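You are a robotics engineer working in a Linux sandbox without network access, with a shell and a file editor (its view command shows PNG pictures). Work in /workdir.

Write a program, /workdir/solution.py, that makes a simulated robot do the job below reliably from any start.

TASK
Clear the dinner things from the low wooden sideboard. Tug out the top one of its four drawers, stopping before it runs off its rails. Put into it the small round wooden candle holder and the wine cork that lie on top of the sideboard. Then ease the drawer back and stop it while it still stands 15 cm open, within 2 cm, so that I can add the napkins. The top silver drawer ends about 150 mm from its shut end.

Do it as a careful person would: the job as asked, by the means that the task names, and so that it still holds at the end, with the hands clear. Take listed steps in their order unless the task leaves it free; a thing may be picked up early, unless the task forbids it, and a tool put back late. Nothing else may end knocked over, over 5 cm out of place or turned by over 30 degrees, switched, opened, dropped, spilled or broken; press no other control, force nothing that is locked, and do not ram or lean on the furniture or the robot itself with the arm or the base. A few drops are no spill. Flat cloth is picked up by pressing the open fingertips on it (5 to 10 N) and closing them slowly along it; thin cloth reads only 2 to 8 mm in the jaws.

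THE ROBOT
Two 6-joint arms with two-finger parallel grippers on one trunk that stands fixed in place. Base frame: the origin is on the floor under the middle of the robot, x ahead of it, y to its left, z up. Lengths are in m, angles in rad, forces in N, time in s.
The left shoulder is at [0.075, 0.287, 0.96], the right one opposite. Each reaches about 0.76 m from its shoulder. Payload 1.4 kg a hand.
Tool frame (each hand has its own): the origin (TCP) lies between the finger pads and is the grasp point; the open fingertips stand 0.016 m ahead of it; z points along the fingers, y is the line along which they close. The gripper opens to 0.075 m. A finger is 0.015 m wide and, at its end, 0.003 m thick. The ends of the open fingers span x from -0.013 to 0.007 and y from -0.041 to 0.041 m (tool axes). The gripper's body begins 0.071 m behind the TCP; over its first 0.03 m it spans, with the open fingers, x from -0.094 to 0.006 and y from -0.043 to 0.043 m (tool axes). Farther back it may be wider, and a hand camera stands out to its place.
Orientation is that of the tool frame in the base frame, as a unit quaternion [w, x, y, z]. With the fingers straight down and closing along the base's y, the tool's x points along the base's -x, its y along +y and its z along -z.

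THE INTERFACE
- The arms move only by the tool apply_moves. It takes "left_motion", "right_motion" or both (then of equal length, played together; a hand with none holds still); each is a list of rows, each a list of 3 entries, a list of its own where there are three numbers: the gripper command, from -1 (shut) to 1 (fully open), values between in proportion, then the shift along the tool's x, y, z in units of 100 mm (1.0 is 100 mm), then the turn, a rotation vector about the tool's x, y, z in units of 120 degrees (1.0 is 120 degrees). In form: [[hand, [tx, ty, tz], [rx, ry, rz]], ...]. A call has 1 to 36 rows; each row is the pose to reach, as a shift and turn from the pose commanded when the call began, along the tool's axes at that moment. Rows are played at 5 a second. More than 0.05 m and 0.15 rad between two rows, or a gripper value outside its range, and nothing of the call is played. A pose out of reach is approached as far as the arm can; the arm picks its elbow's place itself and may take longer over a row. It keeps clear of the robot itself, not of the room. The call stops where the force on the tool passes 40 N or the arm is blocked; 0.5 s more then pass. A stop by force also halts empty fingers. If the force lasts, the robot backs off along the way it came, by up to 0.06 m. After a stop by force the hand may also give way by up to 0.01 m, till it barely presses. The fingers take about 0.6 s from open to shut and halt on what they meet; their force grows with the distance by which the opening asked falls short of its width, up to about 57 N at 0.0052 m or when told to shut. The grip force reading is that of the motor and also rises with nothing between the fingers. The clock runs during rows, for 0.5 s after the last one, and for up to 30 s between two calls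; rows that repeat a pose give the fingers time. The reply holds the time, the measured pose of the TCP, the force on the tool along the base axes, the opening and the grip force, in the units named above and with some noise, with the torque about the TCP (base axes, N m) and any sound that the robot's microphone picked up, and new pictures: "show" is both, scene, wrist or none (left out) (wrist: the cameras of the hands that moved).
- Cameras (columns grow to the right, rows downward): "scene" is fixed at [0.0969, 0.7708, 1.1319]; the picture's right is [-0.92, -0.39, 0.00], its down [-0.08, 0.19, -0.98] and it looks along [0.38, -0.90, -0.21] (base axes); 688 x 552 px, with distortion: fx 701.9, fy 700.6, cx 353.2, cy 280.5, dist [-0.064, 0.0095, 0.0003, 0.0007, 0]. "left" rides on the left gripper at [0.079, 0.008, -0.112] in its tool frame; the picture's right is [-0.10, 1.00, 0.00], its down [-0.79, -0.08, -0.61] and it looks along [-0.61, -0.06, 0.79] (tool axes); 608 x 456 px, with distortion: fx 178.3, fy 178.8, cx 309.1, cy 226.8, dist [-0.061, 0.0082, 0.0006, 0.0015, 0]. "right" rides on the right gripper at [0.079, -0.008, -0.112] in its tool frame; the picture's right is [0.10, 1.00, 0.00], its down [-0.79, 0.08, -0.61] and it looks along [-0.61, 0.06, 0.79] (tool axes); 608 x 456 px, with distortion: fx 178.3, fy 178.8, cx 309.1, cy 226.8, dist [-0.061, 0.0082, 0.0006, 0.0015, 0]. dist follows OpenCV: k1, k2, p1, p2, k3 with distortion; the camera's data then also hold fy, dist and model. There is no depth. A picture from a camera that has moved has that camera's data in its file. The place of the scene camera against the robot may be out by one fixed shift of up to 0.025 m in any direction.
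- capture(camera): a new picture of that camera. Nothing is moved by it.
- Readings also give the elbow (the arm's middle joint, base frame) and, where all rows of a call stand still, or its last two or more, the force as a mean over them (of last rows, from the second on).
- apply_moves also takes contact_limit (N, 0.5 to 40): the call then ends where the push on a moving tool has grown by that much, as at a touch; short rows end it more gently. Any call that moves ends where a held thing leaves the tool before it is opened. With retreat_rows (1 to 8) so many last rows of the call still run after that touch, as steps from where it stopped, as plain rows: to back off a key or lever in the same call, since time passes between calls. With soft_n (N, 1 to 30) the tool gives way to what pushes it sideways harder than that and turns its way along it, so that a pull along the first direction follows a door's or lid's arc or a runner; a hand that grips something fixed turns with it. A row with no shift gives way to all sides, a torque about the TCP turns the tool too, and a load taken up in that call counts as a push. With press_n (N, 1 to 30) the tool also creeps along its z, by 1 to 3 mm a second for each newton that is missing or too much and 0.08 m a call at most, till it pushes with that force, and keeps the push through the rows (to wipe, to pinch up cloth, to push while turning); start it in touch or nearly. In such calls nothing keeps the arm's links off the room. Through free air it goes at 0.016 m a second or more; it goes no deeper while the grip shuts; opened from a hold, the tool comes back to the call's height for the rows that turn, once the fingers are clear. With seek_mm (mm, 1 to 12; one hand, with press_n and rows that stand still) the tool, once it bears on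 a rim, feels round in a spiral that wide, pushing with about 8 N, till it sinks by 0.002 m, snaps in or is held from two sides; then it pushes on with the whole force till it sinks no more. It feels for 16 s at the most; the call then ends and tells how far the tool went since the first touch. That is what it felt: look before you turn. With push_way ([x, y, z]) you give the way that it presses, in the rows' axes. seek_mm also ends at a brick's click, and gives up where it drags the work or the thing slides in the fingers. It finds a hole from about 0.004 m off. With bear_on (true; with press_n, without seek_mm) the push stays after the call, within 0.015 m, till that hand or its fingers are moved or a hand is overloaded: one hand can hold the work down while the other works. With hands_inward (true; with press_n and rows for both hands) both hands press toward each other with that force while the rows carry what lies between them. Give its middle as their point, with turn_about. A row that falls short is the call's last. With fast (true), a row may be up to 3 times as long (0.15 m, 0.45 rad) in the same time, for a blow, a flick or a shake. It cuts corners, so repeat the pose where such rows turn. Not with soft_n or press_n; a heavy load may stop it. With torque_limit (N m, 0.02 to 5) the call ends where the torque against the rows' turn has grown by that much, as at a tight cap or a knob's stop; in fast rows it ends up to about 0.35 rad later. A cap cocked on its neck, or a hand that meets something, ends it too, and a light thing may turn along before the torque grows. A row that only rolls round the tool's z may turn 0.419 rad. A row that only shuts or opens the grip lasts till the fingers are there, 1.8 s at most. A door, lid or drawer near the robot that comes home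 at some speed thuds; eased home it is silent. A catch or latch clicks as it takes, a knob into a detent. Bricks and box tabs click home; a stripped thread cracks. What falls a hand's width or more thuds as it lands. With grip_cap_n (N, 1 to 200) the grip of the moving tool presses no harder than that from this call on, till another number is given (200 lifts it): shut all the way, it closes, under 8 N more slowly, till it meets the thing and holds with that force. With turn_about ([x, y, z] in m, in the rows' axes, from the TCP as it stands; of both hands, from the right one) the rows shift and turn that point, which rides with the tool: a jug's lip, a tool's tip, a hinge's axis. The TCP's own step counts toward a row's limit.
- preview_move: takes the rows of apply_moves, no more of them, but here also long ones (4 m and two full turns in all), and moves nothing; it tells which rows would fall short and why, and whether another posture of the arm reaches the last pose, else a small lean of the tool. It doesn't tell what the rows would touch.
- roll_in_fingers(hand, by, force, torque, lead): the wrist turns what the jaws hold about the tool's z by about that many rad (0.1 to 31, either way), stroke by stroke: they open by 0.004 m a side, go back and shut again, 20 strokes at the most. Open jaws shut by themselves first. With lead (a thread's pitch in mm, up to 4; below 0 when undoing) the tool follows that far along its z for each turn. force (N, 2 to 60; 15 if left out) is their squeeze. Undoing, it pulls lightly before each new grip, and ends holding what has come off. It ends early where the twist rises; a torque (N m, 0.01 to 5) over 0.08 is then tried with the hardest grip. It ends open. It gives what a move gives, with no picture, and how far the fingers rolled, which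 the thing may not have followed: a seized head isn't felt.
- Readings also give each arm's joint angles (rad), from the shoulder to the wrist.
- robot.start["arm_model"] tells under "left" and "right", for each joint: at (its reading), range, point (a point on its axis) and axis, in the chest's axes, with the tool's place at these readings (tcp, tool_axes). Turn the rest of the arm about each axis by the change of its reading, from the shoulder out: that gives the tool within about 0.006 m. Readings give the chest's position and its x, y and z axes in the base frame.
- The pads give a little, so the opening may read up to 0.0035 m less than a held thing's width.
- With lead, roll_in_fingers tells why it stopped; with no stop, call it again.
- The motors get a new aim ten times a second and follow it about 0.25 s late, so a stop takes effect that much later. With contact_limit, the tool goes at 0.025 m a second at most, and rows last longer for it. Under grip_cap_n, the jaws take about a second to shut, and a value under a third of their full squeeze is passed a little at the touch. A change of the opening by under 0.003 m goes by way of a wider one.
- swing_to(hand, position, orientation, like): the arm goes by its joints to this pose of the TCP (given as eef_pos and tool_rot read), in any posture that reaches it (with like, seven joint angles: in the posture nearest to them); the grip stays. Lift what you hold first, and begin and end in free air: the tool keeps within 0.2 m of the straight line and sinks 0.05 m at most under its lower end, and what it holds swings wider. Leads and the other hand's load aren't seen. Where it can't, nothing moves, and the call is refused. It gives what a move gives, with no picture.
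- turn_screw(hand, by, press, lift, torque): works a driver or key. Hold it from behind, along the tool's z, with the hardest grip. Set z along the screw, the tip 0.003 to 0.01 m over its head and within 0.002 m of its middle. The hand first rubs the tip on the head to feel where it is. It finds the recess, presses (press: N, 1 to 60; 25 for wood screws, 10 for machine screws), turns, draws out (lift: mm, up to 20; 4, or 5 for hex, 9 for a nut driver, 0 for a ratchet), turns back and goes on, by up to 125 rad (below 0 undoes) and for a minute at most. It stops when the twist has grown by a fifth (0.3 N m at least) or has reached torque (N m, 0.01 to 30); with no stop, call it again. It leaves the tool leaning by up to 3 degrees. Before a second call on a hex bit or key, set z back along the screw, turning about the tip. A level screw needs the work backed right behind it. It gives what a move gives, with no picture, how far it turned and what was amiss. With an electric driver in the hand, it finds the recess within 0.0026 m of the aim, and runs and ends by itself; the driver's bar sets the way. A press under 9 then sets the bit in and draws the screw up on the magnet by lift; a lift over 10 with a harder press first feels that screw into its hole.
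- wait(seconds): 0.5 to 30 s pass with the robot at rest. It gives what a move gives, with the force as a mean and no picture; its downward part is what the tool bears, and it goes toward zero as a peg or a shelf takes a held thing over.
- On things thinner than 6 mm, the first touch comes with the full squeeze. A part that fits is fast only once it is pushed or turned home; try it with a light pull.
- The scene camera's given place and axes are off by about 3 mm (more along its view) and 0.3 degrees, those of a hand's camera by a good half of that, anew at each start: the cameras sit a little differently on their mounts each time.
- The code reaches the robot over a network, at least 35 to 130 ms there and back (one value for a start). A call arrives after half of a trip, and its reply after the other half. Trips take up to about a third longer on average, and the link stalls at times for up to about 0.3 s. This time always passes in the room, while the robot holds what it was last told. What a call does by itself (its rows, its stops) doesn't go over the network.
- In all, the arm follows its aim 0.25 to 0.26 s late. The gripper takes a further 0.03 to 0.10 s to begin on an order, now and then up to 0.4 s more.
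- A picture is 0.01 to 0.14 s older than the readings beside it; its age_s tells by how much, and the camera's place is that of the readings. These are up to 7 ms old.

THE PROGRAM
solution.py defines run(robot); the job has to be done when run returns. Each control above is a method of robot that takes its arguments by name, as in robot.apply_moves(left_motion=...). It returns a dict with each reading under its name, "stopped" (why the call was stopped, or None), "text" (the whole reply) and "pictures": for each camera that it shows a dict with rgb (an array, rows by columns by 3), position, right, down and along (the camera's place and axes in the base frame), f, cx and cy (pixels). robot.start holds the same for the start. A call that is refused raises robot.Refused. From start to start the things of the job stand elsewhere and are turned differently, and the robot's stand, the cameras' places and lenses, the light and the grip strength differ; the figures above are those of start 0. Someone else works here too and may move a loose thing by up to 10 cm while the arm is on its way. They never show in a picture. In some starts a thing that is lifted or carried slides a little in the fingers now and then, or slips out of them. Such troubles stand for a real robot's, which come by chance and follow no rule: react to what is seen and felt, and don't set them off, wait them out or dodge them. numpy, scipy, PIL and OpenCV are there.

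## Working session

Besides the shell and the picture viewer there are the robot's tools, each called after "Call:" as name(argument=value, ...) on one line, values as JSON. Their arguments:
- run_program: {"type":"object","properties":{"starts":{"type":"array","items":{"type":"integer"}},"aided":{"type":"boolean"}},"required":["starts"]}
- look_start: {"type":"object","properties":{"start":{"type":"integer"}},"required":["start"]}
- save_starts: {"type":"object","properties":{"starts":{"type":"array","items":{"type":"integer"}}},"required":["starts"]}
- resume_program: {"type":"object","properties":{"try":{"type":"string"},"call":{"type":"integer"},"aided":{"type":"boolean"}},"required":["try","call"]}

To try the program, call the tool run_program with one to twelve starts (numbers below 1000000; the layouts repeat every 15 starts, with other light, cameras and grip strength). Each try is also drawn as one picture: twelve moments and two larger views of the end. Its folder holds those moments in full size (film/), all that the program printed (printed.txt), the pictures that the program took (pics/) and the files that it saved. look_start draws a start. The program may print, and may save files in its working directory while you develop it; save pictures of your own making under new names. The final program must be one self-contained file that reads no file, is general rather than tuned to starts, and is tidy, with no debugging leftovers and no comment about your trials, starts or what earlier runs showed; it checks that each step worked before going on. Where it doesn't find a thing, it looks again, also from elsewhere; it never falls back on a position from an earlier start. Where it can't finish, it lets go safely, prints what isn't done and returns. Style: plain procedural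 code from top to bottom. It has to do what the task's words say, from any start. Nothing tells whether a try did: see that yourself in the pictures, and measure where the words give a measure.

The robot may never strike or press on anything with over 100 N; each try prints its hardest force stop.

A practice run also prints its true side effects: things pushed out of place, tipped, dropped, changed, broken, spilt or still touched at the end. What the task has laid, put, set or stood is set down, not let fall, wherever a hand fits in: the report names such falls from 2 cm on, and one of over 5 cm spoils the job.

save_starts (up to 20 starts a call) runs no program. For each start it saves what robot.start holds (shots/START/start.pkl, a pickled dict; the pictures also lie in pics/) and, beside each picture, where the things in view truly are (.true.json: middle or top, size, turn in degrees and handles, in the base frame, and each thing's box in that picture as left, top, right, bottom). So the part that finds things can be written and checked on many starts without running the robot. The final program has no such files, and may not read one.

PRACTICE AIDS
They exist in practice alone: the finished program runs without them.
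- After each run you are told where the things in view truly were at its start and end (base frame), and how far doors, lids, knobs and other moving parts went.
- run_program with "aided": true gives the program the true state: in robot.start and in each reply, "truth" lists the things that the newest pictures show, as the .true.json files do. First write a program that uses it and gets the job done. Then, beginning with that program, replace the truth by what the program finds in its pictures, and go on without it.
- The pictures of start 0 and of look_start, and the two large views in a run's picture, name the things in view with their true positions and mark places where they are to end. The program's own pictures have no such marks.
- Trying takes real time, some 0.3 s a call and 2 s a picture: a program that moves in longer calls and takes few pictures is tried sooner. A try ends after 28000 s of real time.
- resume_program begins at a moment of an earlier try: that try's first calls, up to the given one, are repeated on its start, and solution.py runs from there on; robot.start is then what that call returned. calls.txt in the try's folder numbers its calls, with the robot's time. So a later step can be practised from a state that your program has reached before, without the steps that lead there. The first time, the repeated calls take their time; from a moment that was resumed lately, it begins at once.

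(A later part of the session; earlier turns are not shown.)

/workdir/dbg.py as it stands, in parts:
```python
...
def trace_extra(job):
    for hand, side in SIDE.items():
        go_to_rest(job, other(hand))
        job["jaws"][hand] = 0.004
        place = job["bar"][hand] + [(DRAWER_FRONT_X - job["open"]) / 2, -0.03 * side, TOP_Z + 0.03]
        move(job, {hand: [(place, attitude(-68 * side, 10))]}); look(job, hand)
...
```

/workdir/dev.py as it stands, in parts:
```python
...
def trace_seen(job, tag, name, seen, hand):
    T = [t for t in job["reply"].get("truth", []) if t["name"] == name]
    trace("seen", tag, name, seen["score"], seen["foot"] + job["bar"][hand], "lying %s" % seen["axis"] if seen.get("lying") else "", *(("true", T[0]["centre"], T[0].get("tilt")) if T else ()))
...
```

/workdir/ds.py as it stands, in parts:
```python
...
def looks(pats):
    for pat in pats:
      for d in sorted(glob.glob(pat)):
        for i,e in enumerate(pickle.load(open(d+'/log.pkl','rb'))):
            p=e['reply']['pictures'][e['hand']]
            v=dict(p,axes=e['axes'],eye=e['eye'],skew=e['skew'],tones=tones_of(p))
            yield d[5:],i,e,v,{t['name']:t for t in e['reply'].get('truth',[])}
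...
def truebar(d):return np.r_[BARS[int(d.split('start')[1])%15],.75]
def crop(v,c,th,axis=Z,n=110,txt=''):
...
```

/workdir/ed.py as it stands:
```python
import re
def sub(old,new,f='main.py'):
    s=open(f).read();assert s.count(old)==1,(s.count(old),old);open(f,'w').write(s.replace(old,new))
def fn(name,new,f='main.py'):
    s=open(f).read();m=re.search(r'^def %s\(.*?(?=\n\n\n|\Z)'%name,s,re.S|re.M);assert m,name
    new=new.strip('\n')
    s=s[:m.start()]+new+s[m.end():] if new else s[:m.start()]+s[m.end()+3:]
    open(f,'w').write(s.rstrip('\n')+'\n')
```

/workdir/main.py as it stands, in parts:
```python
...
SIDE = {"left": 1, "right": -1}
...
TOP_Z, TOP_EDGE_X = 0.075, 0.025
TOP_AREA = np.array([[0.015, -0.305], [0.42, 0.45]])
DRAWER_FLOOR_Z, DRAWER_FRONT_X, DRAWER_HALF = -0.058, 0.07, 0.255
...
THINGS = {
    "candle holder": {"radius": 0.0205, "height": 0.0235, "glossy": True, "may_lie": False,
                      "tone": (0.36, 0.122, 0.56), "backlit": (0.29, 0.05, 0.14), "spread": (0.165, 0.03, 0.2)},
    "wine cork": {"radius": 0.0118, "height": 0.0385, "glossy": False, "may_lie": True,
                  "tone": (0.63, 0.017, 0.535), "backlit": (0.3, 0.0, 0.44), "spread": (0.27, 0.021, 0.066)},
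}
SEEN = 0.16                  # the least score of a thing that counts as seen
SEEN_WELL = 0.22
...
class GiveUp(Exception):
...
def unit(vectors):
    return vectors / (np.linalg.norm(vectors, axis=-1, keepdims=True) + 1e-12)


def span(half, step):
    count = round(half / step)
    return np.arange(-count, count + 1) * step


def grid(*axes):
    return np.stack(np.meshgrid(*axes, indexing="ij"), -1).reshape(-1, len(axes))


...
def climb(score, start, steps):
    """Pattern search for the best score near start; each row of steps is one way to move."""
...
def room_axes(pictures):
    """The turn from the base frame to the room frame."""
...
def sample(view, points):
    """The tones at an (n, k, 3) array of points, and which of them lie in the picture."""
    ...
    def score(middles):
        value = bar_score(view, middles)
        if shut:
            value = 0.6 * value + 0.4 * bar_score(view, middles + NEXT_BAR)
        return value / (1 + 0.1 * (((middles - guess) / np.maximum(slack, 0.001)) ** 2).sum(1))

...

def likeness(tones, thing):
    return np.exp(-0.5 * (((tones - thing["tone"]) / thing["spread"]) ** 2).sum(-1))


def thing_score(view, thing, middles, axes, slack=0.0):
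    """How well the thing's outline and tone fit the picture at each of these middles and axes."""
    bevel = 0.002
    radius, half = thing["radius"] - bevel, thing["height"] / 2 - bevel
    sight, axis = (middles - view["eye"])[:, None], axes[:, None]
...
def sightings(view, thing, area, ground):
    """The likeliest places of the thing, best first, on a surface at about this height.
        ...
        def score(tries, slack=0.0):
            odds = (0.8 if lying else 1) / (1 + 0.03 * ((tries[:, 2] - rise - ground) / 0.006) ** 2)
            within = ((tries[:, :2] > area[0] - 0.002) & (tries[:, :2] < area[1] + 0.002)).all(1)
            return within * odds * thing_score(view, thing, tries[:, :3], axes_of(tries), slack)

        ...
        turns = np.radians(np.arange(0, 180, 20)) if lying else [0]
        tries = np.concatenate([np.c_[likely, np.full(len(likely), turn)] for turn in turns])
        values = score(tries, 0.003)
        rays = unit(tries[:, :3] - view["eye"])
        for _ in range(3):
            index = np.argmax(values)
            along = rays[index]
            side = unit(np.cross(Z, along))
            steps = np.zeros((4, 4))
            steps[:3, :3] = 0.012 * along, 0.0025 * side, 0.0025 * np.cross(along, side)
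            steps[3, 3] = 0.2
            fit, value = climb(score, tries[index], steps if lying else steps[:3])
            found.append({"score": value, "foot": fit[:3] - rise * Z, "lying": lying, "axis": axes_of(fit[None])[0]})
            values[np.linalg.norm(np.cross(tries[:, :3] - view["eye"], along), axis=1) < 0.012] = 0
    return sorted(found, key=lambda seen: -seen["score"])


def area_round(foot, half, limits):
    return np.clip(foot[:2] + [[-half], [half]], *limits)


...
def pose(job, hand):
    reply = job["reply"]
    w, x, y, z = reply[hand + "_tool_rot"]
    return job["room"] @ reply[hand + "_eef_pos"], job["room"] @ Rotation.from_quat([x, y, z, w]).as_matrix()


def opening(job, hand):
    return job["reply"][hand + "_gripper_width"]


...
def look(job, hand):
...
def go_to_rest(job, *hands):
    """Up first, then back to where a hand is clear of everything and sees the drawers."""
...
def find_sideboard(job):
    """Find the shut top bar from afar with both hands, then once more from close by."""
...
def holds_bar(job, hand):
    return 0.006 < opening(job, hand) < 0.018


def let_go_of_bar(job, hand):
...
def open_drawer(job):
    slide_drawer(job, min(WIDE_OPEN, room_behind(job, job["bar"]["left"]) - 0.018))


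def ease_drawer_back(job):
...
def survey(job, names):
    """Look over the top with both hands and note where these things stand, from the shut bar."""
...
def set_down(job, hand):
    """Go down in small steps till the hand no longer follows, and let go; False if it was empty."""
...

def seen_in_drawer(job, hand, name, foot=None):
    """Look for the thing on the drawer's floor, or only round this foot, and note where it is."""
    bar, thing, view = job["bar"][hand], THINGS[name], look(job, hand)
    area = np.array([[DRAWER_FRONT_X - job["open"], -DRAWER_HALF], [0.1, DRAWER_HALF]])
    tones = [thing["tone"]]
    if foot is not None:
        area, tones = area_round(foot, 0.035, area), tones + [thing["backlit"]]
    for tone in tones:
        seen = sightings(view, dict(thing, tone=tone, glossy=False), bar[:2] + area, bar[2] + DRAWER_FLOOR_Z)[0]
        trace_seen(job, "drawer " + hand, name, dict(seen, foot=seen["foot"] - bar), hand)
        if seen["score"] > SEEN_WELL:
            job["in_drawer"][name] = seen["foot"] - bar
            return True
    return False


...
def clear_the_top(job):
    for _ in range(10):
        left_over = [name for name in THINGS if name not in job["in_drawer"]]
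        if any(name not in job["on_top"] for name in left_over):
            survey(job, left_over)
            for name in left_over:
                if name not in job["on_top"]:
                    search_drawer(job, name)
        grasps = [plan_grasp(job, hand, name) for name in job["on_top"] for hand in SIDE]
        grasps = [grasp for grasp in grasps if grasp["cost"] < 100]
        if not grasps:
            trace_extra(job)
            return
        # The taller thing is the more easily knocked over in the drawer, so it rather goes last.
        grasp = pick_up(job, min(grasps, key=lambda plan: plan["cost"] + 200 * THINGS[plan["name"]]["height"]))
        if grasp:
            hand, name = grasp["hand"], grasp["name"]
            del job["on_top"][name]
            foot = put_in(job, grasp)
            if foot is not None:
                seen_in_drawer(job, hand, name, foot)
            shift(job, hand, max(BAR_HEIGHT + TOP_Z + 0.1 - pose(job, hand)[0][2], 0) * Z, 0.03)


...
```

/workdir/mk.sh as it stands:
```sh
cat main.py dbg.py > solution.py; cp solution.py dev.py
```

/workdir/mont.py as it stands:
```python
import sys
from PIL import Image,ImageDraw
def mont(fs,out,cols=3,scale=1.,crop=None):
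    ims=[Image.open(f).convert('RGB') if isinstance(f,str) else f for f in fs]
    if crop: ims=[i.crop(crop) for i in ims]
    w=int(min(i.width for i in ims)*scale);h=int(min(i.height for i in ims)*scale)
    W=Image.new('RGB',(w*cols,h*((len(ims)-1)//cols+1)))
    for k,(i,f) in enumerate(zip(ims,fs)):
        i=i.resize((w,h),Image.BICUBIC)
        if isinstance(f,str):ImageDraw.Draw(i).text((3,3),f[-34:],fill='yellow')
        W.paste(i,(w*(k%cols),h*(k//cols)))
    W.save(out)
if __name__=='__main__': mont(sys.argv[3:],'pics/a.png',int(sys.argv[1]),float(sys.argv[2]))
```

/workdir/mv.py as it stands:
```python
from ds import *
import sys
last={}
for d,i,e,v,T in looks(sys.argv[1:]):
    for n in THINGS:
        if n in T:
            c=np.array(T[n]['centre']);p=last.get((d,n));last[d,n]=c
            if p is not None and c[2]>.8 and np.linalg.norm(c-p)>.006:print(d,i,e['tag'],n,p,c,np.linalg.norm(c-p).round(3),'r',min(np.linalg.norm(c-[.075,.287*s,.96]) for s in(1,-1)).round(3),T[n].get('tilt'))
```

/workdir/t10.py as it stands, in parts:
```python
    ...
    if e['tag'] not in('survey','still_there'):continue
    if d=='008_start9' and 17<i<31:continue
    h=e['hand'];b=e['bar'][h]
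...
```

```bash
cd /workdir && cat > e6.py <<'E'
from ed import *
sub('''    tones = [thing["tone"]]
    if foot is not None:
        area, tones = area_round(foot, 0.035, area), tones + [thing["backlit"]]
''','''    tones, enough = [thing["tone"]], SEEN_WELL
    if foot is not None:
        area, tones, enough = area_round(foot, 0.035, area), tones + [thing["backlit"]], SEEN
''')
sub("dict(thing, tone=tone, glossy=False)","dict(thing, tone=tone)")
sub('''        if seen["score"] > SEEN_WELL:
            job["in_drawer"]''','''        if seen["score"] > enough:
            job["in_drawer"]''')
sub("            trace_extra(job)\n","")
fn("run",'''
def stand_down(job):
    """Set down or let go of whatever the hands hold, and take them clear."""
    try:
        for hand in SIDE:
            if job["jaws"][hand] == 0 and holds_bar(job, hand):
                let_go_of_bar(job, hand)
            elif job["jaws"][hand] == 0:
                set_down(job, hand)
            go_to_rest(job, hand)
    except (GiveUp, job["robot"].Refused) as trouble:
        print("Not done: the hands are not clear (%s)." % trouble)


def run(robot):
    job = {
        "robot": robot,
        "reply": robot.start,
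        "room": room_axes(robot.start["pictures"]),
        "skew": {hand: np.eye(3) for hand in SIDE},   # from a tool's read axes to its true ones
        "looked_from": {},
        "open": 0.0,
        "bar_offset": np.zeros(3),                    # from where the bar was seen to where it was felt
        "on_top": {},
        "in_drawer": {},
    }
    job["aim"] = {hand: pose(job, hand) for hand in SIDE}
    job["jaws"] = {hand: opening(job, hand) for hand in SIDE}
    try:
        find_sideboard(job)
        survey(job, list(THINGS))
        open_drawer(job)
        clear_the_top(job)
        ease_drawer_back(job)
        print("The top drawer stands %.0f mm open." % (1000 * job["open"]))
    except (GiveUp, robot.Refused) as trouble:
        stand_down(job)
        print("Not done: the top drawer is not left 150 mm open (%s)." % trouble)
    for name in THINGS:
        if name in job["in_drawer"]:
            print("The %s is in the drawer." % name)
        elif name in job["on_top"]:
            print("Not done: the %s is still on the sideboard." % name)
        else:
            print("Not done: the %s was not seen in the drawer." % name)
''')
sub("return 0.006 < opening(job, hand) < 0.018","return 0.006 < opening(job, hand) < 0.016")
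E
python3 e6.py; python3 - <<'E'
import re
s=open('/workdir/dbg.py').read()
s=re.sub(r'def trace_extra.*?(?=_run = run)','',s,flags=re.S);open('/workdir/dbg.py','w').write(s)
E
sh mk.sh; echo 'grep -v "^ *trace[a-z_]*(" main.py > solution.py' > fin.sh; python3 -c "import dev"
```

```text
(no output)
```

Call:
run_program(starts=[9,24,16,17,18,21,22,23,26,27], aided=true)

```text
start 9: the program ran to its end; ended at 145 s after 87 calls; force stops 0; side effects: none; picture: runs/009_start9/film.png
truly, at the start (base frame, m): top silver drawer middle [0.786, 0.0, 0.707], slid to 0.0 (shut 0.0, open 0.31); candle holder middle [0.704, -0.045, 0.838], turned -175.0 degrees; wine cork middle [0.735, 0.122, 0.845], turned 0.0 degrees
truly, at the end (base frame, m): top silver drawer middle [0.638, 0.0, 0.707], slid to 0.1472 (shut 0.0, open 0.31); candle holder middle [0.64, 0.039, 0.706], turned -129.0 degrees; top silver drawer compartment top [0.696, 0.0, 0.692], turned 0.0 degrees; wine cork middle [0.637, -0.129, 0.712], turned -59.0 degrees
truly, parts that move: top silver drawer slides from 0 (shut) to 310 (open) mm: 0 at the start, 0 to 259.3 on the way, 147.2 at the end; third silver drawer slides from 0 (shut) to 310 (open) mm: 0 at the start, 0 to 0 on the way, 0 at the end; second silver drawer slides from 0 (shut) to 310 (open) mm: 0 at the start, 0 to 0 on the way, 0 at the end
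The top drawer stands 145 mm open.
The candle holder is in the drawer.
The wine cork is in the drawer.

start 24: the program ran to its end; ended at 132 s after 78 calls; force stops 0; side effects: none; picture: runs/009_start24/film.png
truly, at the start (base frame, m): top silver drawer middle [0.786, 0.0, 0.707], slid to 0.0 (shut 0.0, open 0.31); candle holder middle [0.704, -0.045, 0.838], turned -175.0 degrees; wine cork middle [0.735, 0.122, 0.845], turned 0.0 degrees
truly, at the end (base frame, m): top silver drawer middle [0.639, 0.0, 0.707], slid to 0.1464 (shut 0.0, open 0.31); candle holder middle [0.632, 0.033, 0.706], turned -128.0 degrees; top silver drawer compartment top [0.697, 0.0, 0.692], turned 0.0 degrees; wine cork middle [0.64, -0.124, 0.712], turned -53.0 degrees
truly, parts that move: top silver drawer slides from 0 (shut) to 310 (open) mm: 0 at the start, 0 to 257.9 on the way, 146.4 at the end; third silver drawer slides from 0 (shut) to 310 (open) mm: 0 at the start, 0 to 0 on the way, 0 at the end; second silver drawer slides from 0 (shut) to 310 (open) mm: 0 at the start, 0 to 0 on the way, 0 at the end
The top drawer stands 144 mm open.
The candle holder is in the drawer.
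The wine cork is in the drawer.

start 16: the program ran to its end; ended at 129 s after 78 calls; force stops 0; side effects: none; picture: runs/009_start16/film.png
truly, at the start (base frame, m): top silver drawer middle [0.636, 0.05, 0.707], slid to 0.0 (shut 0.0, open 0.31); candle holder middle [0.688, -0.157, 0.838], turned -118.0 degrees; wine cork middle [0.631, 0.059, 0.845], turned 28.0 degrees
truly, at the end (base frame, m): top silver drawer middle [0.485, 0.05, 0.707], slid to 0.1509 (shut 0.0, open 0.31); candle holder middle [0.464, 0.092, 0.706], turned -61.0 degrees; top silver drawer compartment top [0.542, 0.05, 0.692], turned 0.0 degrees; wine cork middle [0.474, -0.078, 0.712], turned -19.0 degrees; fork middle [0.482, 0.244, 0.693], turned 0.0 degrees; fork middle [0.482, 0.287, 0.693], turned -2.0 degrees; fork middle [0.482, 0.204, 0.693], turned -1.0 degrees; fork middle [0.482, 0.161, 0.693], turned -1.0 degrees; spoon middle [0.482, -0.157, 0.695], turned -1.0 degrees; fork middle [0.482, 0.118, 0.693], turned 0.0 degrees; spoon middle [0.482, -0.103, 0.695], turned -2.0 degrees; spoon middle [0.485, 0.071, 0.695], turned -1.0 degrees
truly, parts that move: top silver drawer slides from 0 (shut) to 310 (open) mm: 0 at the start, 0 to 214.8 on the way, 150.9 at the end; third silver drawer slides from 0 (shut) to 310 (open) mm: 0 at the start, 0 to 0 on the way, 0 at the end; second silver drawer slides from 0 (shut) to 310 (open) mm: 0 at the start, 0 to 0 on the way, 0 at the end
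The top drawer stands 148 mm open.
The candle holder is in the drawer.
The wine cork is in the drawer.

start 17: the program ran to its end; ended at 131 s after 80 calls; force stops 0; side effects: none; picture: runs/009_start17/film.png
truly, at the start (base frame, m): top silver drawer middle [0.786, 0.0, 0.707], slid to 0.0 (shut 0.0, open 0.31); candle holder middle [0.668, -0.071, 0.838], turned 23.0 degrees; wine cork middle [0.753, 0.069, 0.845], turned 88.0 degrees
truly, at the end (base frame, m): top silver drawer middle [0.638, 0.0, 0.707], slid to 0.1475 (shut 0.0, open 0.31); candle holder middle [0.627, 0.033, 0.706], turned 71.0 degrees; top silver drawer compartment top [0.696, 0.0, 0.692], turned 0.0 degrees; wine cork middle [0.624, -0.134, 0.712], turned 24.0 degrees
truly, parts that move: top silver drawer slides from 0 (shut) to 310 (open) mm: 0 at the start, 0 to 257.6 on the way, 147.5 at the end; third silver drawer slides from 0 (shut) to 310 (open) mm: 0 at the start, 0 to 0 on the way, 0 at the end; second silver drawer slides from 0 (shut) to 310 (open) mm: 0 at the start, 0 to 0 on the way, 0 at the end
The top drawer stands 145 mm open.
The candle holder is in the drawer.
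The wine cork is in the drawer.

start 18: the program ran to its end; ended at 119 s after 71 calls; force stops 0; side effects: none; picture: runs/009_start18/film.png
truly, at the start (base frame, m): top silver drawer middle [0.736, -0.05, 0.707], slid to 0.0 (shut 0.0, open 0.31); candle holder middle [0.723, -0.162, 0.838], turned 93.0 degrees; wine cork middle [0.72, -0.047, 0.845], turned -117.0 degrees
truly, at the end (base frame, m): top silver drawer middle [0.59, -0.05, 0.707], slid to 0.1452 (shut 0.0, open 0.31); candle holder middle [0.589, 0.007, 0.706], turned 149.0 degrees; top silver drawer compartment top [0.648, -0.05, 0.692], turned 0.0 degrees; wine cork middle [0.582, -0.054, 0.712], turned -68.0 degrees
truly, parts that move: top silver drawer slides from 0 (shut) to 310 (open) mm: 0 at the start, 0 to 256.2 on the way, 145.2 at the end; third silver drawer slides from 0 (shut) to 310 (open) mm: 0 at the start, 0 to 0 on the way, 0 at the end; second silver drawer slides from 0 (shut) to 310 (open) mm: 0 at the start, 0 to 0 on the way, 0 at the end
The top drawer stands 144 mm open.
The candle holder is in the drawer.
The wine cork is in the drawer.

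start 21: the program ran to its end; ended at 138 s after 84 calls; force stops 0; side effects: none; picture: runs/009_start21/film.png
truly, at the start (base frame, m): top silver drawer middle [0.786, 0.0, 0.707], slid to 0.0 (shut 0.0, open 0.31); candle holder middle [0.721, 0.013, 0.838], turned 35.0 degrees; wine cork middle [0.71, 0.14, 0.845], turned -160.0 degrees
truly, at the end (base frame, m): top silver drawer middle [0.639, 0.0, 0.707], slid to 0.147 (shut 0.0, open 0.31); candle holder middle [0.632, 0.035, 0.706], turned 81.0 degrees; top silver drawer compartment top [0.696, 0.0, 0.692], turned 0.0 degrees; wine cork middle [0.645, -0.126, 0.712], turned 144.0 degrees
truly, parts that move: top silver drawer slides from 0 (shut) to 310 (open) mm: 0 at the start, 0 to 260.6 on the way, 147 at the end; third silver drawer slides from 0 (shut) to 310 (open) mm: 0 at the start, 0 to 0 on the way, 0 at the end; second silver drawer slides from 0 (shut) to 310 (open) mm: 0 at the start, 0 to 0 on the way, 0 at the end
The top drawer stands 147 mm open.
The candle holder is in the drawer.
The wine cork is in the drawer.

start 22: the program ran to its end; ended at 123 s after 76 calls; force stops 0; side effects: none; picture: runs/009_start22/film.png
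truly, at the start (base frame, m): top silver drawer middle [0.786, 0.0, 0.707], slid to 0.0 (shut 0.0, open 0.31); candle holder middle [0.673, 0.019, 0.838], turned 73.0 degrees; wine cork middle [0.748, -0.041, 0.845], turned -26.0 degrees
truly, at the end (base frame, m): top silver drawer middle [0.638, 0.0, 0.707], slid to 0.1475 (shut 0.0, open 0.31); candle holder middle [0.65, -0.022, 0.706], turned 30.0 degrees; top silver drawer compartment top [0.696, 0.0, 0.692], turned 0.0 degrees; wine cork middle [0.638, 0.092, 0.712], turned 35.0 degrees
truly, parts that move: top silver drawer slides from 0 (shut) to 310 (open) mm: 0 at the start, 0 to 257.4 on the way, 147.5 at the end; third silver drawer slides from 0 (shut) to 310 (open) mm: 0 at the start, 0 to 0 on the way, 0 at the end; second silver drawer slides from 0 (shut) to 310 (open) mm: 0 at the start, 0 to 0 on the way, 0 at the end
The top drawer stands 146 mm open.
The candle holder is in the drawer.
The wine cork is in the drawer.

start 23: the program ran to its end; ended at 130 s after 79 calls; force stops 0; side effects: none; picture: runs/009_start23/film.png
truly, at the start (base frame, m): top silver drawer middle [0.786, 0.05, 0.707], slid to 0.0 (shut 0.0, open 0.31); candle holder middle [0.745, -0.118, 0.838], turned 164.0 degrees; wine cork middle [0.734, 0.215, 0.845], turned -84.0 degrees
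truly, at the end (base frame, m): top silver drawer middle [0.636, 0.05, 0.707], slid to 0.1493 (shut 0.0, open 0.31); candle holder middle [0.628, 0.089, 0.706], turned -138.0 degrees; top silver drawer compartment top [0.694, 0.05, 0.692], turned 0.0 degrees; wine cork middle [0.64, -0.075, 0.712], turned -147.0 degrees
truly, parts that move: top silver drawer slides from 0 (shut) to 310 (open) mm: 0 at the start, 0 to 257.8 on the way, 149.3 at the end; third silver drawer slides from 0 (shut) to 310 (open) mm: 0 at the start, 0 to 0 on the way, 0 at the end; second silver drawer slides from 0 (shut) to 310 (open) mm: 0 at the start, 0 to 0 on the way, 0 at the end; monday lid turns from 0 (shut) to 120 (open) degrees: -0 at the start, -0 to -0 on the way, -0 at the end
The top drawer stands 147 mm open.
The candle holder is in the drawer.
The wine cork is in the drawer.

start 26: the program ran to its end; ended at 133 s after 80 calls; force stops 0; side effects: none; picture: runs/009_start26/film.png
truly, at the start (base frame, m): top silver drawer middle [0.636, 0.05, 0.707], slid to 0.0 (shut 0.0, open 0.31); candle holder middle [0.603, -0.18, 0.838], turned -21.0 degrees; wine cork middle [0.67, 0.067, 0.845], turned 172.0 degrees
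truly, at the end (base frame, m): top silver drawer middle [0.486, 0.05, 0.707], slid to 0.1492 (shut 0.0, open 0.31); candle holder middle [0.46, 0.087, 0.707], turned 36.0 degrees; top silver drawer compartment top [0.544, 0.05, 0.692], turned 0.0 degrees; wine cork middle [0.465, -0.077, 0.712], turned 124.0 degrees; fork middle [0.484, 0.244, 0.693], turned 0.0 degrees; fork middle [0.484, 0.287, 0.693], turned -2.0 degrees; fork middle [0.484, 0.204, 0.693], turned -1.0 degrees; fork middle [0.484, 0.161, 0.693], turned -1.0 degrees; spoon middle [0.484, -0.157, 0.695], turned -1.0 degrees; fork middle [0.484, 0.118, 0.693], turned 0.0 degrees; spoon middle [0.484, -0.103, 0.695], turned -2.0 degrees; spoon middle [0.489, 0.073, 0.695], turned -1.0 degrees
truly, parts that move: top silver drawer slides from 0 (shut) to 310 (open) mm: 0 at the start, 0 to 208.2 on the way, 149.2 at the end; third silver drawer slides from 0 (shut) to 310 (open) mm: 0 at the start, 0 to 0 on the way, 0 at the end; second silver drawer slides from 0 (shut) to 310 (open) mm: 0 at the start, 0 to 0 on the way, 0 at the end
The top drawer stands 148 mm open.
The candle holder is in the drawer.
The wine cork is in the drawer.

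start 27: the program ran to its end; ended at 129 s after 77 calls; force stops 0; side effects: none; picture: runs/009_start27/film.png
truly, at the start (base frame, m): top silver drawer middle [0.786, -0.05, 0.707], slid to 0.0 (shut 0.0, open 0.31); candle holder middle [0.718, -0.074, 0.838], turned 107.0 degrees; wine cork middle [0.754, 0.013, 0.845], turned 108.0 degrees
truly, at the end (base frame, m): top silver drawer middle [0.642, -0.05, 0.707], slid to 0.1437 (shut 0.0, open 0.31); candle holder middle [0.637, -0.002, 0.705], turned 157.0 degrees; top silver drawer compartment top [0.699, -0.05, 0.692], turned 0.0 degrees; wine cork middle [0.644, -0.184, 0.712], turned 45.0 degrees
truly, parts that move: top silver drawer slides from 0 (shut) to 310 (open) mm: 0 at the start, 0 to 254.3 on the way, 143.7 at the end; monday lid turns from 0 (shut) to 120 (open) degrees: -0 at the start, -0 to -0 on the way, -0 at the end; third silver drawer slides from 0 (shut) to 310 (open) mm: 0 at the start, 0 to 0 on the way, 0 at the end; second silver drawer slides from 0 (shut) to 310 (open) mm: 0 at the start, 0 to 0 on the way, 0 at the end
The top drawer stands 142 mm open.
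The candle holder is in the drawer.
The wine cork is in the drawer.
```

```bash
cd /workdir; python3 mv.py 'runs/009*'; grep -n "!!" runs/009_*/log.txt | cut -c1-300; cat > sm.py <<'E'
import sys,glob,re,numpy as np
for d in sorted(sum([glob.glob(p) for p in sys.argv[1:]],[])):
    L=open(d+'/log.txt').read().split('\n');o=[]
    for i,l in enumerate(L):
        if l.startswith('seen close'):o.append(l.split()[3][0]+l.split()[5][1:4])
        if l.startswith('seen drawer'):o.append('d'+l.split()[5][1:4])
        if l.startswith('look') and 'put_in' in l:
            p=[x for x in L[:i] if x.startswith('plan')][-1].split();o.append('[%s c%s t%s w%s>%s]'%(p[1][0],p[5],p[9],L[i-2].split(' w ')[1][3:5],L[i-1].split(' w ')[1][3:5]))
        if l.startswith('release'):x=[float(a) for a in re.findall(r'-?\d+\.\d*',l)];o.append('z%+d'%round(1000*(x[2]-x[3])))
        if l.startswith('look') and 'survey left' in l:o.append('S')
    print(d[5:],*o)
E
python3 sm.py 'runs/009*'; sed -n '/^plan/,$p' runs/009_start9/log.txt | cut -c1-130 | sed -n '6,24p'
```

```text
009_start21 7 still_there candle holder [0.721 0.013 0.838] [ 0.69  -0.043  0.838] 0.064 r 0.673 0
009_start21 8 still_there candle holder [ 0.69  -0.043  0.838] [ 0.68  -0.062  0.838] 0.021 r 0.657 0
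009_start16 S c.27 w.41 c.31 [r c0.2 t48 w4 >39] z+0 d.01 d.36 w.43 w.47 [l c0.0 t44 w22>22] z-3 d.52
009_start17 S c.29 w.34 c.39 [r c0.2 t48 w4 >4 ] z-6 d.02 d.41 w.58 w.51 w.50 [l c12.5 t70 w23>22] z-2 d.46
009_start18 S c.29 w.35 c.26 [r c0.2 t50 w4 >4 ] z+7 d.02 d.27 w.35 w.36 [r c4.2 t58 w22>22] z+7 d.09 d.46
009_start21 S c.42 w.40 c.30 w.4 c.36 [r c0.4 t52 w4 >4 ] z-6 d.01 d.40 w.25 w.45 [l c0.7 t50 w21>21] z-4 d.53
009_start22 S c.24 w.37 c.43 [l c0.2 t50 w4 >4 ] z+2 d.36 w.44 w.41 [r c4.9 t68 w22>22] z+1 d.05 d.50
009_start23 S c.29 w.36 c.2 [r c0.7 t56 w4 >4 ] z+0 d.01 d.22 w.38 w.38 w.52 [l c0.3 t52 w22>22] z-2 d.54
009_start24 S c.25 w.39 c.18 [r c0.7 t56 w38>38] z-5 d.01 d.33 w.41 w.56 [l c1.0 t58 w22>22] z-2 d.56
009_start26 S c.24 w.45 c.34 [r c0.0 t44 w4 >4 ] z-1 d.03 d.37 w.32 w.31 w.40 [l c0.1 t46 w22>22] z-2 d.46
009_start27 S c.28 w.43 c.31 [r c1.2 t56 w4 >4 ] z+0 d.02 d.28 w.38 w.23 [l c22.1 t74 w22>22] z+1 d.53
009_start9 S c.26 w.39 c.16 c.25 w.41 c.20 [r c0.7 t54 w4 >4 ] z-2 d.01 d.30 w.37 w.38 w.58 [l c1.1 t58 w23>23] z-3 d.62
   43.8 r [ 0.658 -0.06   0.9  ] lag [ 0 -2  7] F [-6.2 -2.9 -0.7] w 0.075  
look 7 still_there right [-0.1  0.9  0.3]
seen close right candle holder 0.267 [ 0.712 -0.034  0.826]  true [ 0.704 -0.045  0.838] 0
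seen close right wine cork 0.395 [0.741 0.136 0.829]  true [0.735 0.122 0.845] 0
plan right candle holder cost 1.1 swing 0 tilt 56 roll 0 tip 0.009 past 0.014 cam 0.042 spare 0.006
   46.6 r [ 0.704 -0.038  0.853] lag [ 2 -3  7] F [-9.9 -3.6  0. ] w 0.075  
look 8 still_there right [-0.3  0.4  0.1]
seen close right candle holder 0.164 [ 0.679 -0.044  0.83 ]  true [ 0.704 -0.045  0.838] 0
   48.7 r [ 0.668 -0.053  0.938] lag [ 3 -2 -8] F [6.8 2.4 0.3] w 0.075  
plan left candle holder cost 0.9 swing 0 tilt 58 roll 0 tip 0.009 past 0.014 cam 0.065 spare 0.009
plan right candle holder cost 0.1 swing 0 tilt 48 roll 0 tip 0.009 past 0.014 cam 0.073 spare 0.009
plan left wine cork cost 0.6 swing 0 tilt 56 roll 0 tip 0.013 past 0.014 cam 0.022 spare 0.010
plan right wine cork cost 321.9 swing -5 tilt 80 roll 20 tip 0.029 past 0.003 cam 0.018 spare -0.029
   51.1 r [ 0.64  -0.061  0.895] lag [ 1 -1  4] F [-11.4  -6.1  -0.5] w 0.075  
look 9 still_there right [ 0.1  0.9 -0. ]
seen close right candle holder 0.259 [ 0.706 -0.039  0.83 ]  true [ 0.704 -0.045  0.838] 0
seen close right wine cork 0.419 [0.761 0.155 0.83 ]  true [0.735 0.122 0.845] 0
plan right candle holder cost 1.8 swing 0 tilt 54 roll 0 tip 0.009 past 0.014 cam 0.049 spare 0.006
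   53.9 r [ 0.693 -0.042  0.858] lag [-1  0  5] F [-5.3 -3.   0.4] w 0.075  
```

```bash
cd /workdir && cat > t14.py <<'E'
from ds import *
from mont import mont
import sys
ims=[];n=sys.argv[1];th=THINGS[n]
for d,i,e,v,T in looks(sys.argv[2:]):
    h=e['hand'];b=e['bar'].get(h)
    if e['tag']!='still_there' or n not in T or d=='008_start9' and i>13:continue
    c=np.array(T[n]['centre'])-truebar(d)+b
    if np.linalg.norm((c-e['reply'][h+'_eef_pos'])[:2])>.07 or v['eye'][2]<c[2]-.01:continue
    s=sightings(v,th,b[:2]+area_round(c-b,.13,TOP_AREA),b[2]+TOP_Z)[0];m=s['foot']+Z*(th['radius'] if s['lying'] else th['height']/2)
    a=unit(m-v['eye']);sd=unit(np.cross(Z,a));A=np.array([a,sd,np.cross(a,sd)])
    t,_=sample(v,(m+grid(span(.5,.25)*th['radius'],span(.3,.15)*th['height'])@A[1:])[None])
    ims.append((s['score'],crop(v,m,th,s['axis'],n=140,txt=f"{d[2]}_{d[9:]}:{i}{h[0]} {s['score']:.2f} r{(m-c)@a*1000:+.0f}\n"+' '.join('%.2f'%x for x in t[0].mean(0)))))
ims.sort(key=lambda a:a[0]);mont([a[1] for a in ims[:52]],'pics/a.png',13)
E
python3 t14.py 'candle holder' 'runs/00[789]*'
```

```text
(no output)
```

View /workdir/pics/a.png

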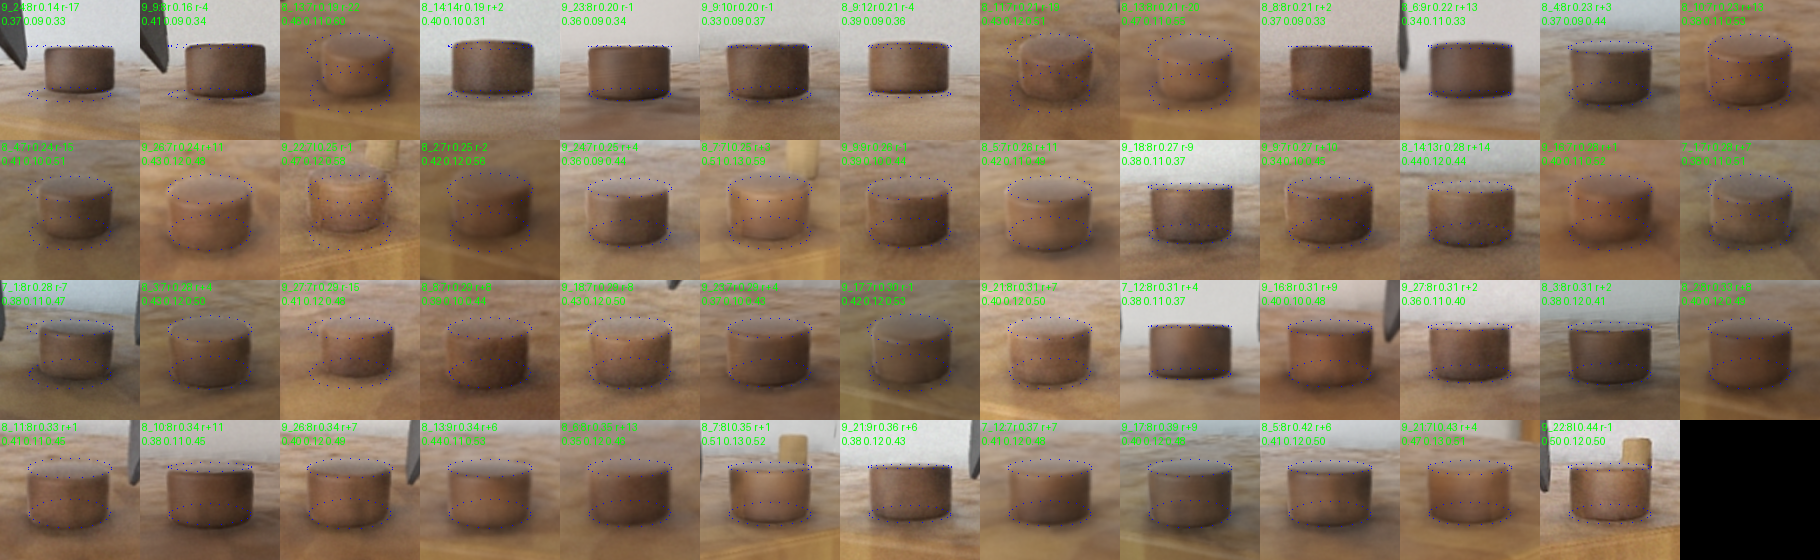

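```bash
cd /workdir && cat > e7.py <<'E'
from ed import *
fn("likeness",'''
def likeness(tones, thing):
    """From 0 to 1: how near these tones come to the thing's, anywhere between lit and backlit."""
    off = (tones - thing["lit"]) / thing["spread"]
    to_shade = np.subtract(thing["backlit"], thing["lit"]) / thing["spread"]
    shade = np.clip(off @ to_shade / (to_shade @ to_shade + 1), 0, 1)
    return np.exp(-0.5 * (((off - shade[..., None] * to_shade) ** 2).sum(-1) + shade ** 2))
''')
sub('''"tone": (0.36, 0.122, 0.56), "backlit": (0.29, 0.05, 0.14), "spread": (0.165, 0.03, 0.2)}''','''"lit": (0.42, 0.125, 0.55), "backlit": (0.29, 0.06, 0.14), "spread": (0.14, 0.028, 0.14)}''')
sub('''"tone": (0.63, 0.017, 0.535), "backlit": (0.3, 0.0, 0.44), "spread": (0.27, 0.021, 0.066)}''','''"lit": (0.66, 0.018, 0.54), "backlit": (0.3, 0.0, 0.44), "spread": (0.22, 0.021, 0.06)}''')
sub('''            steps = np.zeros((4, 4))
            steps[:3, :3] = 0.012 * along, 0.0025 * side, 0.0025 * np.cross(along, side)
            steps[3, 3] = 0.2
            fit, value = climb(score, tries[index], steps if lying else steps[:3])
''','''            steps = np.zeros((4, 4))
            steps[:3, :3] = 0.008 * along, 0.0015 * side, 0.0015 * np.cross(along, side)
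            steps[3, 3] = 0.2
            close_by = tries[index] + grid(span(6, 1), span(4, 1), span(5, 1)) @ steps[:3]
            start = close_by[np.argmax(score(close_by, 0.0015))]
            fit, value = climb(score, start, steps if lying else steps[:3])
''')
fn("seen_in_drawer",'''
def seen_in_drawer(job, hand, name, foot=None):
    """Look for the thing on the drawer's floor, or only round this foot, and note where it is."""
    bar = job["bar"][hand]
    area = np.array([[DRAWER_FRONT_X - job["open"], -DRAWER_HALF], [0.1, DRAWER_HALF]])
    if foot is not None:
        area = area_round(foot, 0.035, area)
    seen = sightings(look(job, hand), THINGS[name], bar[:2] + area, bar[2] + DRAWER_FLOOR_Z)[0]
    trace_seen(job, "drawer " + hand, name, dict(seen, foot=seen["foot"] - bar), hand)
    if seen["score"] > (SEEN_WELL if foot is None else SEEN):
        job["in_drawer"][name] = seen["foot"] - bar
    return name in job["in_drawer"]
''')
E
python3 e7.py; sh mk.sh; time python3 t14.py 'candle holder' 'runs/00[789]*'
```

```text
real	0m9.787s
user	0m9.371s
sys	0m0.547s
```

View /workdir/pics/a.png

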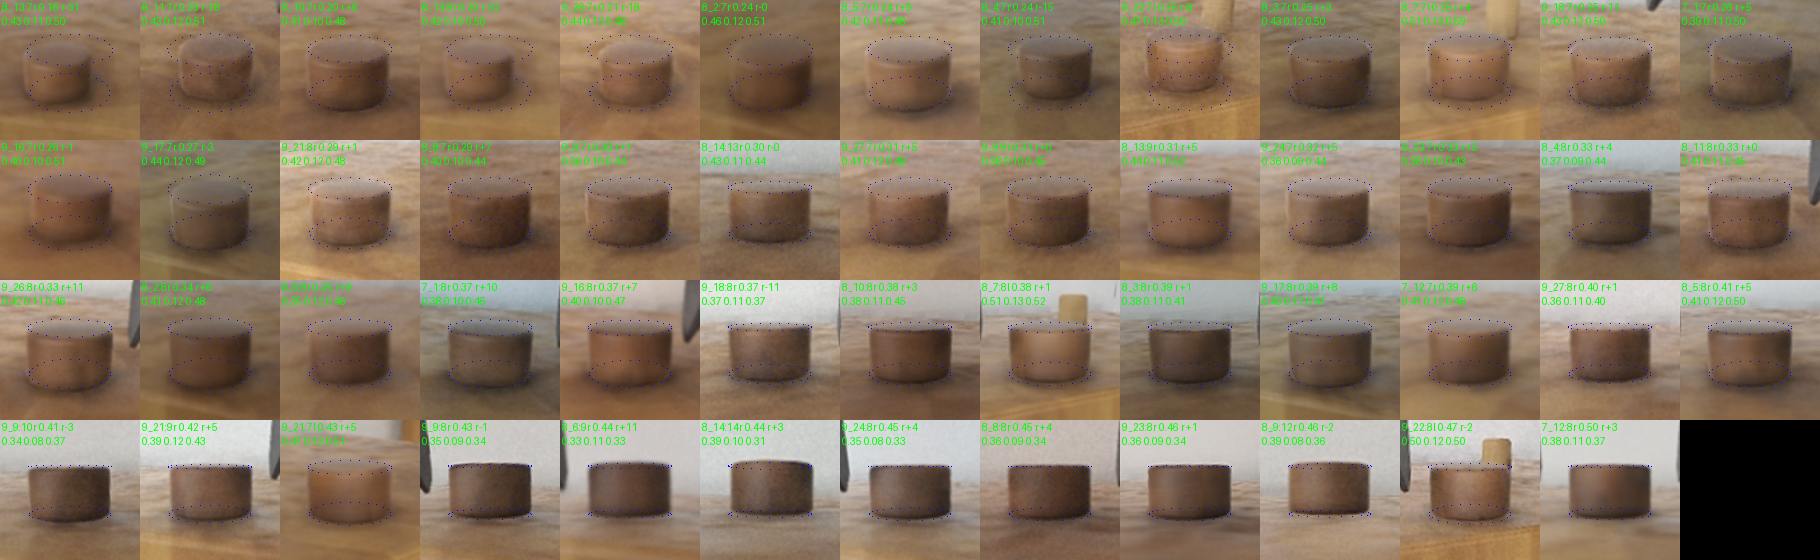

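```bash
cd /workdir && cat > t15.py <<'E'
from ds import *
import inspect,sys
base=inspect.getsource(dev.thing_score).split('    step = ')[0]
def variant(W,ar,ex,c0=.2,fl=.05):
    exec(base+f'''    step = np.linalg.norm((inner - outer).reshape(-1, 8, 3, 3).mean(2) * {W}, axis=2)
    edge = np.exp(np.log(step / (step + {c0}) + {fl}).mean(1))
    tone = likeness(body, thing).mean(1) * (1 - {ar} * likeness(around, thing).mean(1))
    return edge * tone**{ex} * inside.all(1)
''',dev.__dict__)
C=[]
for d,i,e,v,T in looks(['runs/00[789]*']):
  for n,th in THINGS.items():
    h=e['hand'];b=e['bar'].get(h)
    if e['tag'] not in('still_there','survey') or n not in T or d=='008_start9' and i>13:continue
    c=np.array(T[n]['centre'])-truebar(d)+b
    if e['tag']!='survey' and np.linalg.norm((c-e['reply'][h+'_eef_pos'])[:2])>.07 or v['eye'][2]<c[2]-.01:continue
    if n==sys.argv[1]:C.append((e['tag'],v,th,b,c))
for var in eval(sys.argv[2]):
    variant(*var);R={}
    for tag,v,th,b,c in C:
        s=sightings(v,th,b[:2]+area_round(c-b,.05,TOP_AREA),b[2]+TOP_Z)[0];m=s['foot']+Z*(th['radius'] if s['lying'] else th['height']/2)
        R.setdefault(tag,[]).append([(m-c)@unit(m-v['eye'])*1000,s['score']])
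    print(var,*[f"| {k} range {np.mean(x,0)[0]:+.1f}±{np.std(x,0)[0]:.1f} worst {np.sort(np.array(x)[:,0])[[0,1,2,-1]].round()} score {np.sort(np.array(x)[:,1])[:3].round(2)}" for k,x in R.items()])
E
export OMP_NUM_THREADS=1 OPENBLAS_NUM_THREADS=1
python3 t15.py 'candle holder' '[((1.6,2,1.2),.7,1),((1.6,2,1.2),0,1),((1.6,2,1.2),.3,1),((1.6,4,1.2),.7,.5),((1.6,2,1.2),.7,.5)]' > o1 & python3 t15.py 'candle holder' '[((1.6,2,1.2),.3,.5),((1.6,4,1.2),.3,1),((1.6,4,1.2),.5,1,.4,.02),((1.6,3,2),.5,1,.4,.02),((1.6,2,1.2),.5,1,.4,.02)]' > o2; wait; cat o1 o2
```

```text
((1.6, 2, 1.2), 0.7, 1) | survey range -6.0±13.0 worst [-40. -32. -29.  34.] score [0.18 0.19 0.19] | still_there range +0.2±8.9 worst [-32. -31. -18.  11.] score [0.16 0.2  0.2 ]
((1.6, 2, 1.2), 0, 1) | survey range -0.6±10.2 worst [-31. -12. -11.  34.] score [0.26 0.26 0.26] | still_there range +3.9±6.0 worst [-23.  -9.  -7.  13.] score [0.22 0.27 0.28]
((1.6, 2, 1.2), 0.3, 1) | survey range -3.2±10.4 worst [-35. -16. -14.  35.] score [0.23 0.23 0.24] | still_there range +2.7±8.1 worst [-31. -23. -13.  14.] score [0.19 0.24 0.25]
((1.6, 4, 1.2), 0.7, 0.5) | survey range -3.5±10.5 worst [-46. -24. -14.  31.] score [0.29 0.29 0.3 ] | still_there range +1.2±7.8 worst [-32. -23. -18.  11.] score [0.24 0.28 0.29]
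((1.6, 2, 1.2), 0.7, 0.5) | survey range -3.6±11.6 worst [-41. -24. -20.  35.] score [0.26 0.26 0.27] | still_there range +1.9±7.9 worst [-31. -23. -19.  11.] score [0.23 0.25 0.26]
((1.6, 2, 1.2), 0.3, 0.5) | survey range -1.9±9.8 worst [-24. -18. -16.  35.] score [0.3 0.3 0.3] | still_there range +4.0±4.7 worst [-10.  -7.  -3.  13.] score [0.27 0.3  0.31]
((1.6, 4, 1.2), 0.3, 1) | survey range -2.4±10.7 worst [-36. -15. -13.  33.] score [0.26 0.26 0.26] | still_there range +2.2±8.0 worst [-33. -23. -18.  12.] score [0.21 0.25 0.27]
((1.6, 4, 1.2), 0.5, 1, 0.4, 0.02) | survey range -2.9±10.3 worst [-38. -16. -13.  37.] score [0.14 0.14 0.14] | still_there range +2.1±8.2 worst [-33. -23. -18.  11.] score [0.11 0.14 0.14]
((1.6, 3, 2), 0.5, 1, 0.4, 0.02) | survey range -3.2±11.6 worst [-38. -26. -23.  37.] score [0.15 0.15 0.16] | still_there range +3.4±8.1 worst [-30. -23. -10.  15.] score [0.12 0.15 0.16]
((1.6, 2, 1.2), 0.5, 1, 0.4, 0.02) | survey range -3.8±10.9 worst [-35. -20. -17.  37.] score [0.13 0.13 0.13] | still_there range +2.7±8.0 worst [-32. -23. -11.  15.] score [0.1  0.12 0.13]
```

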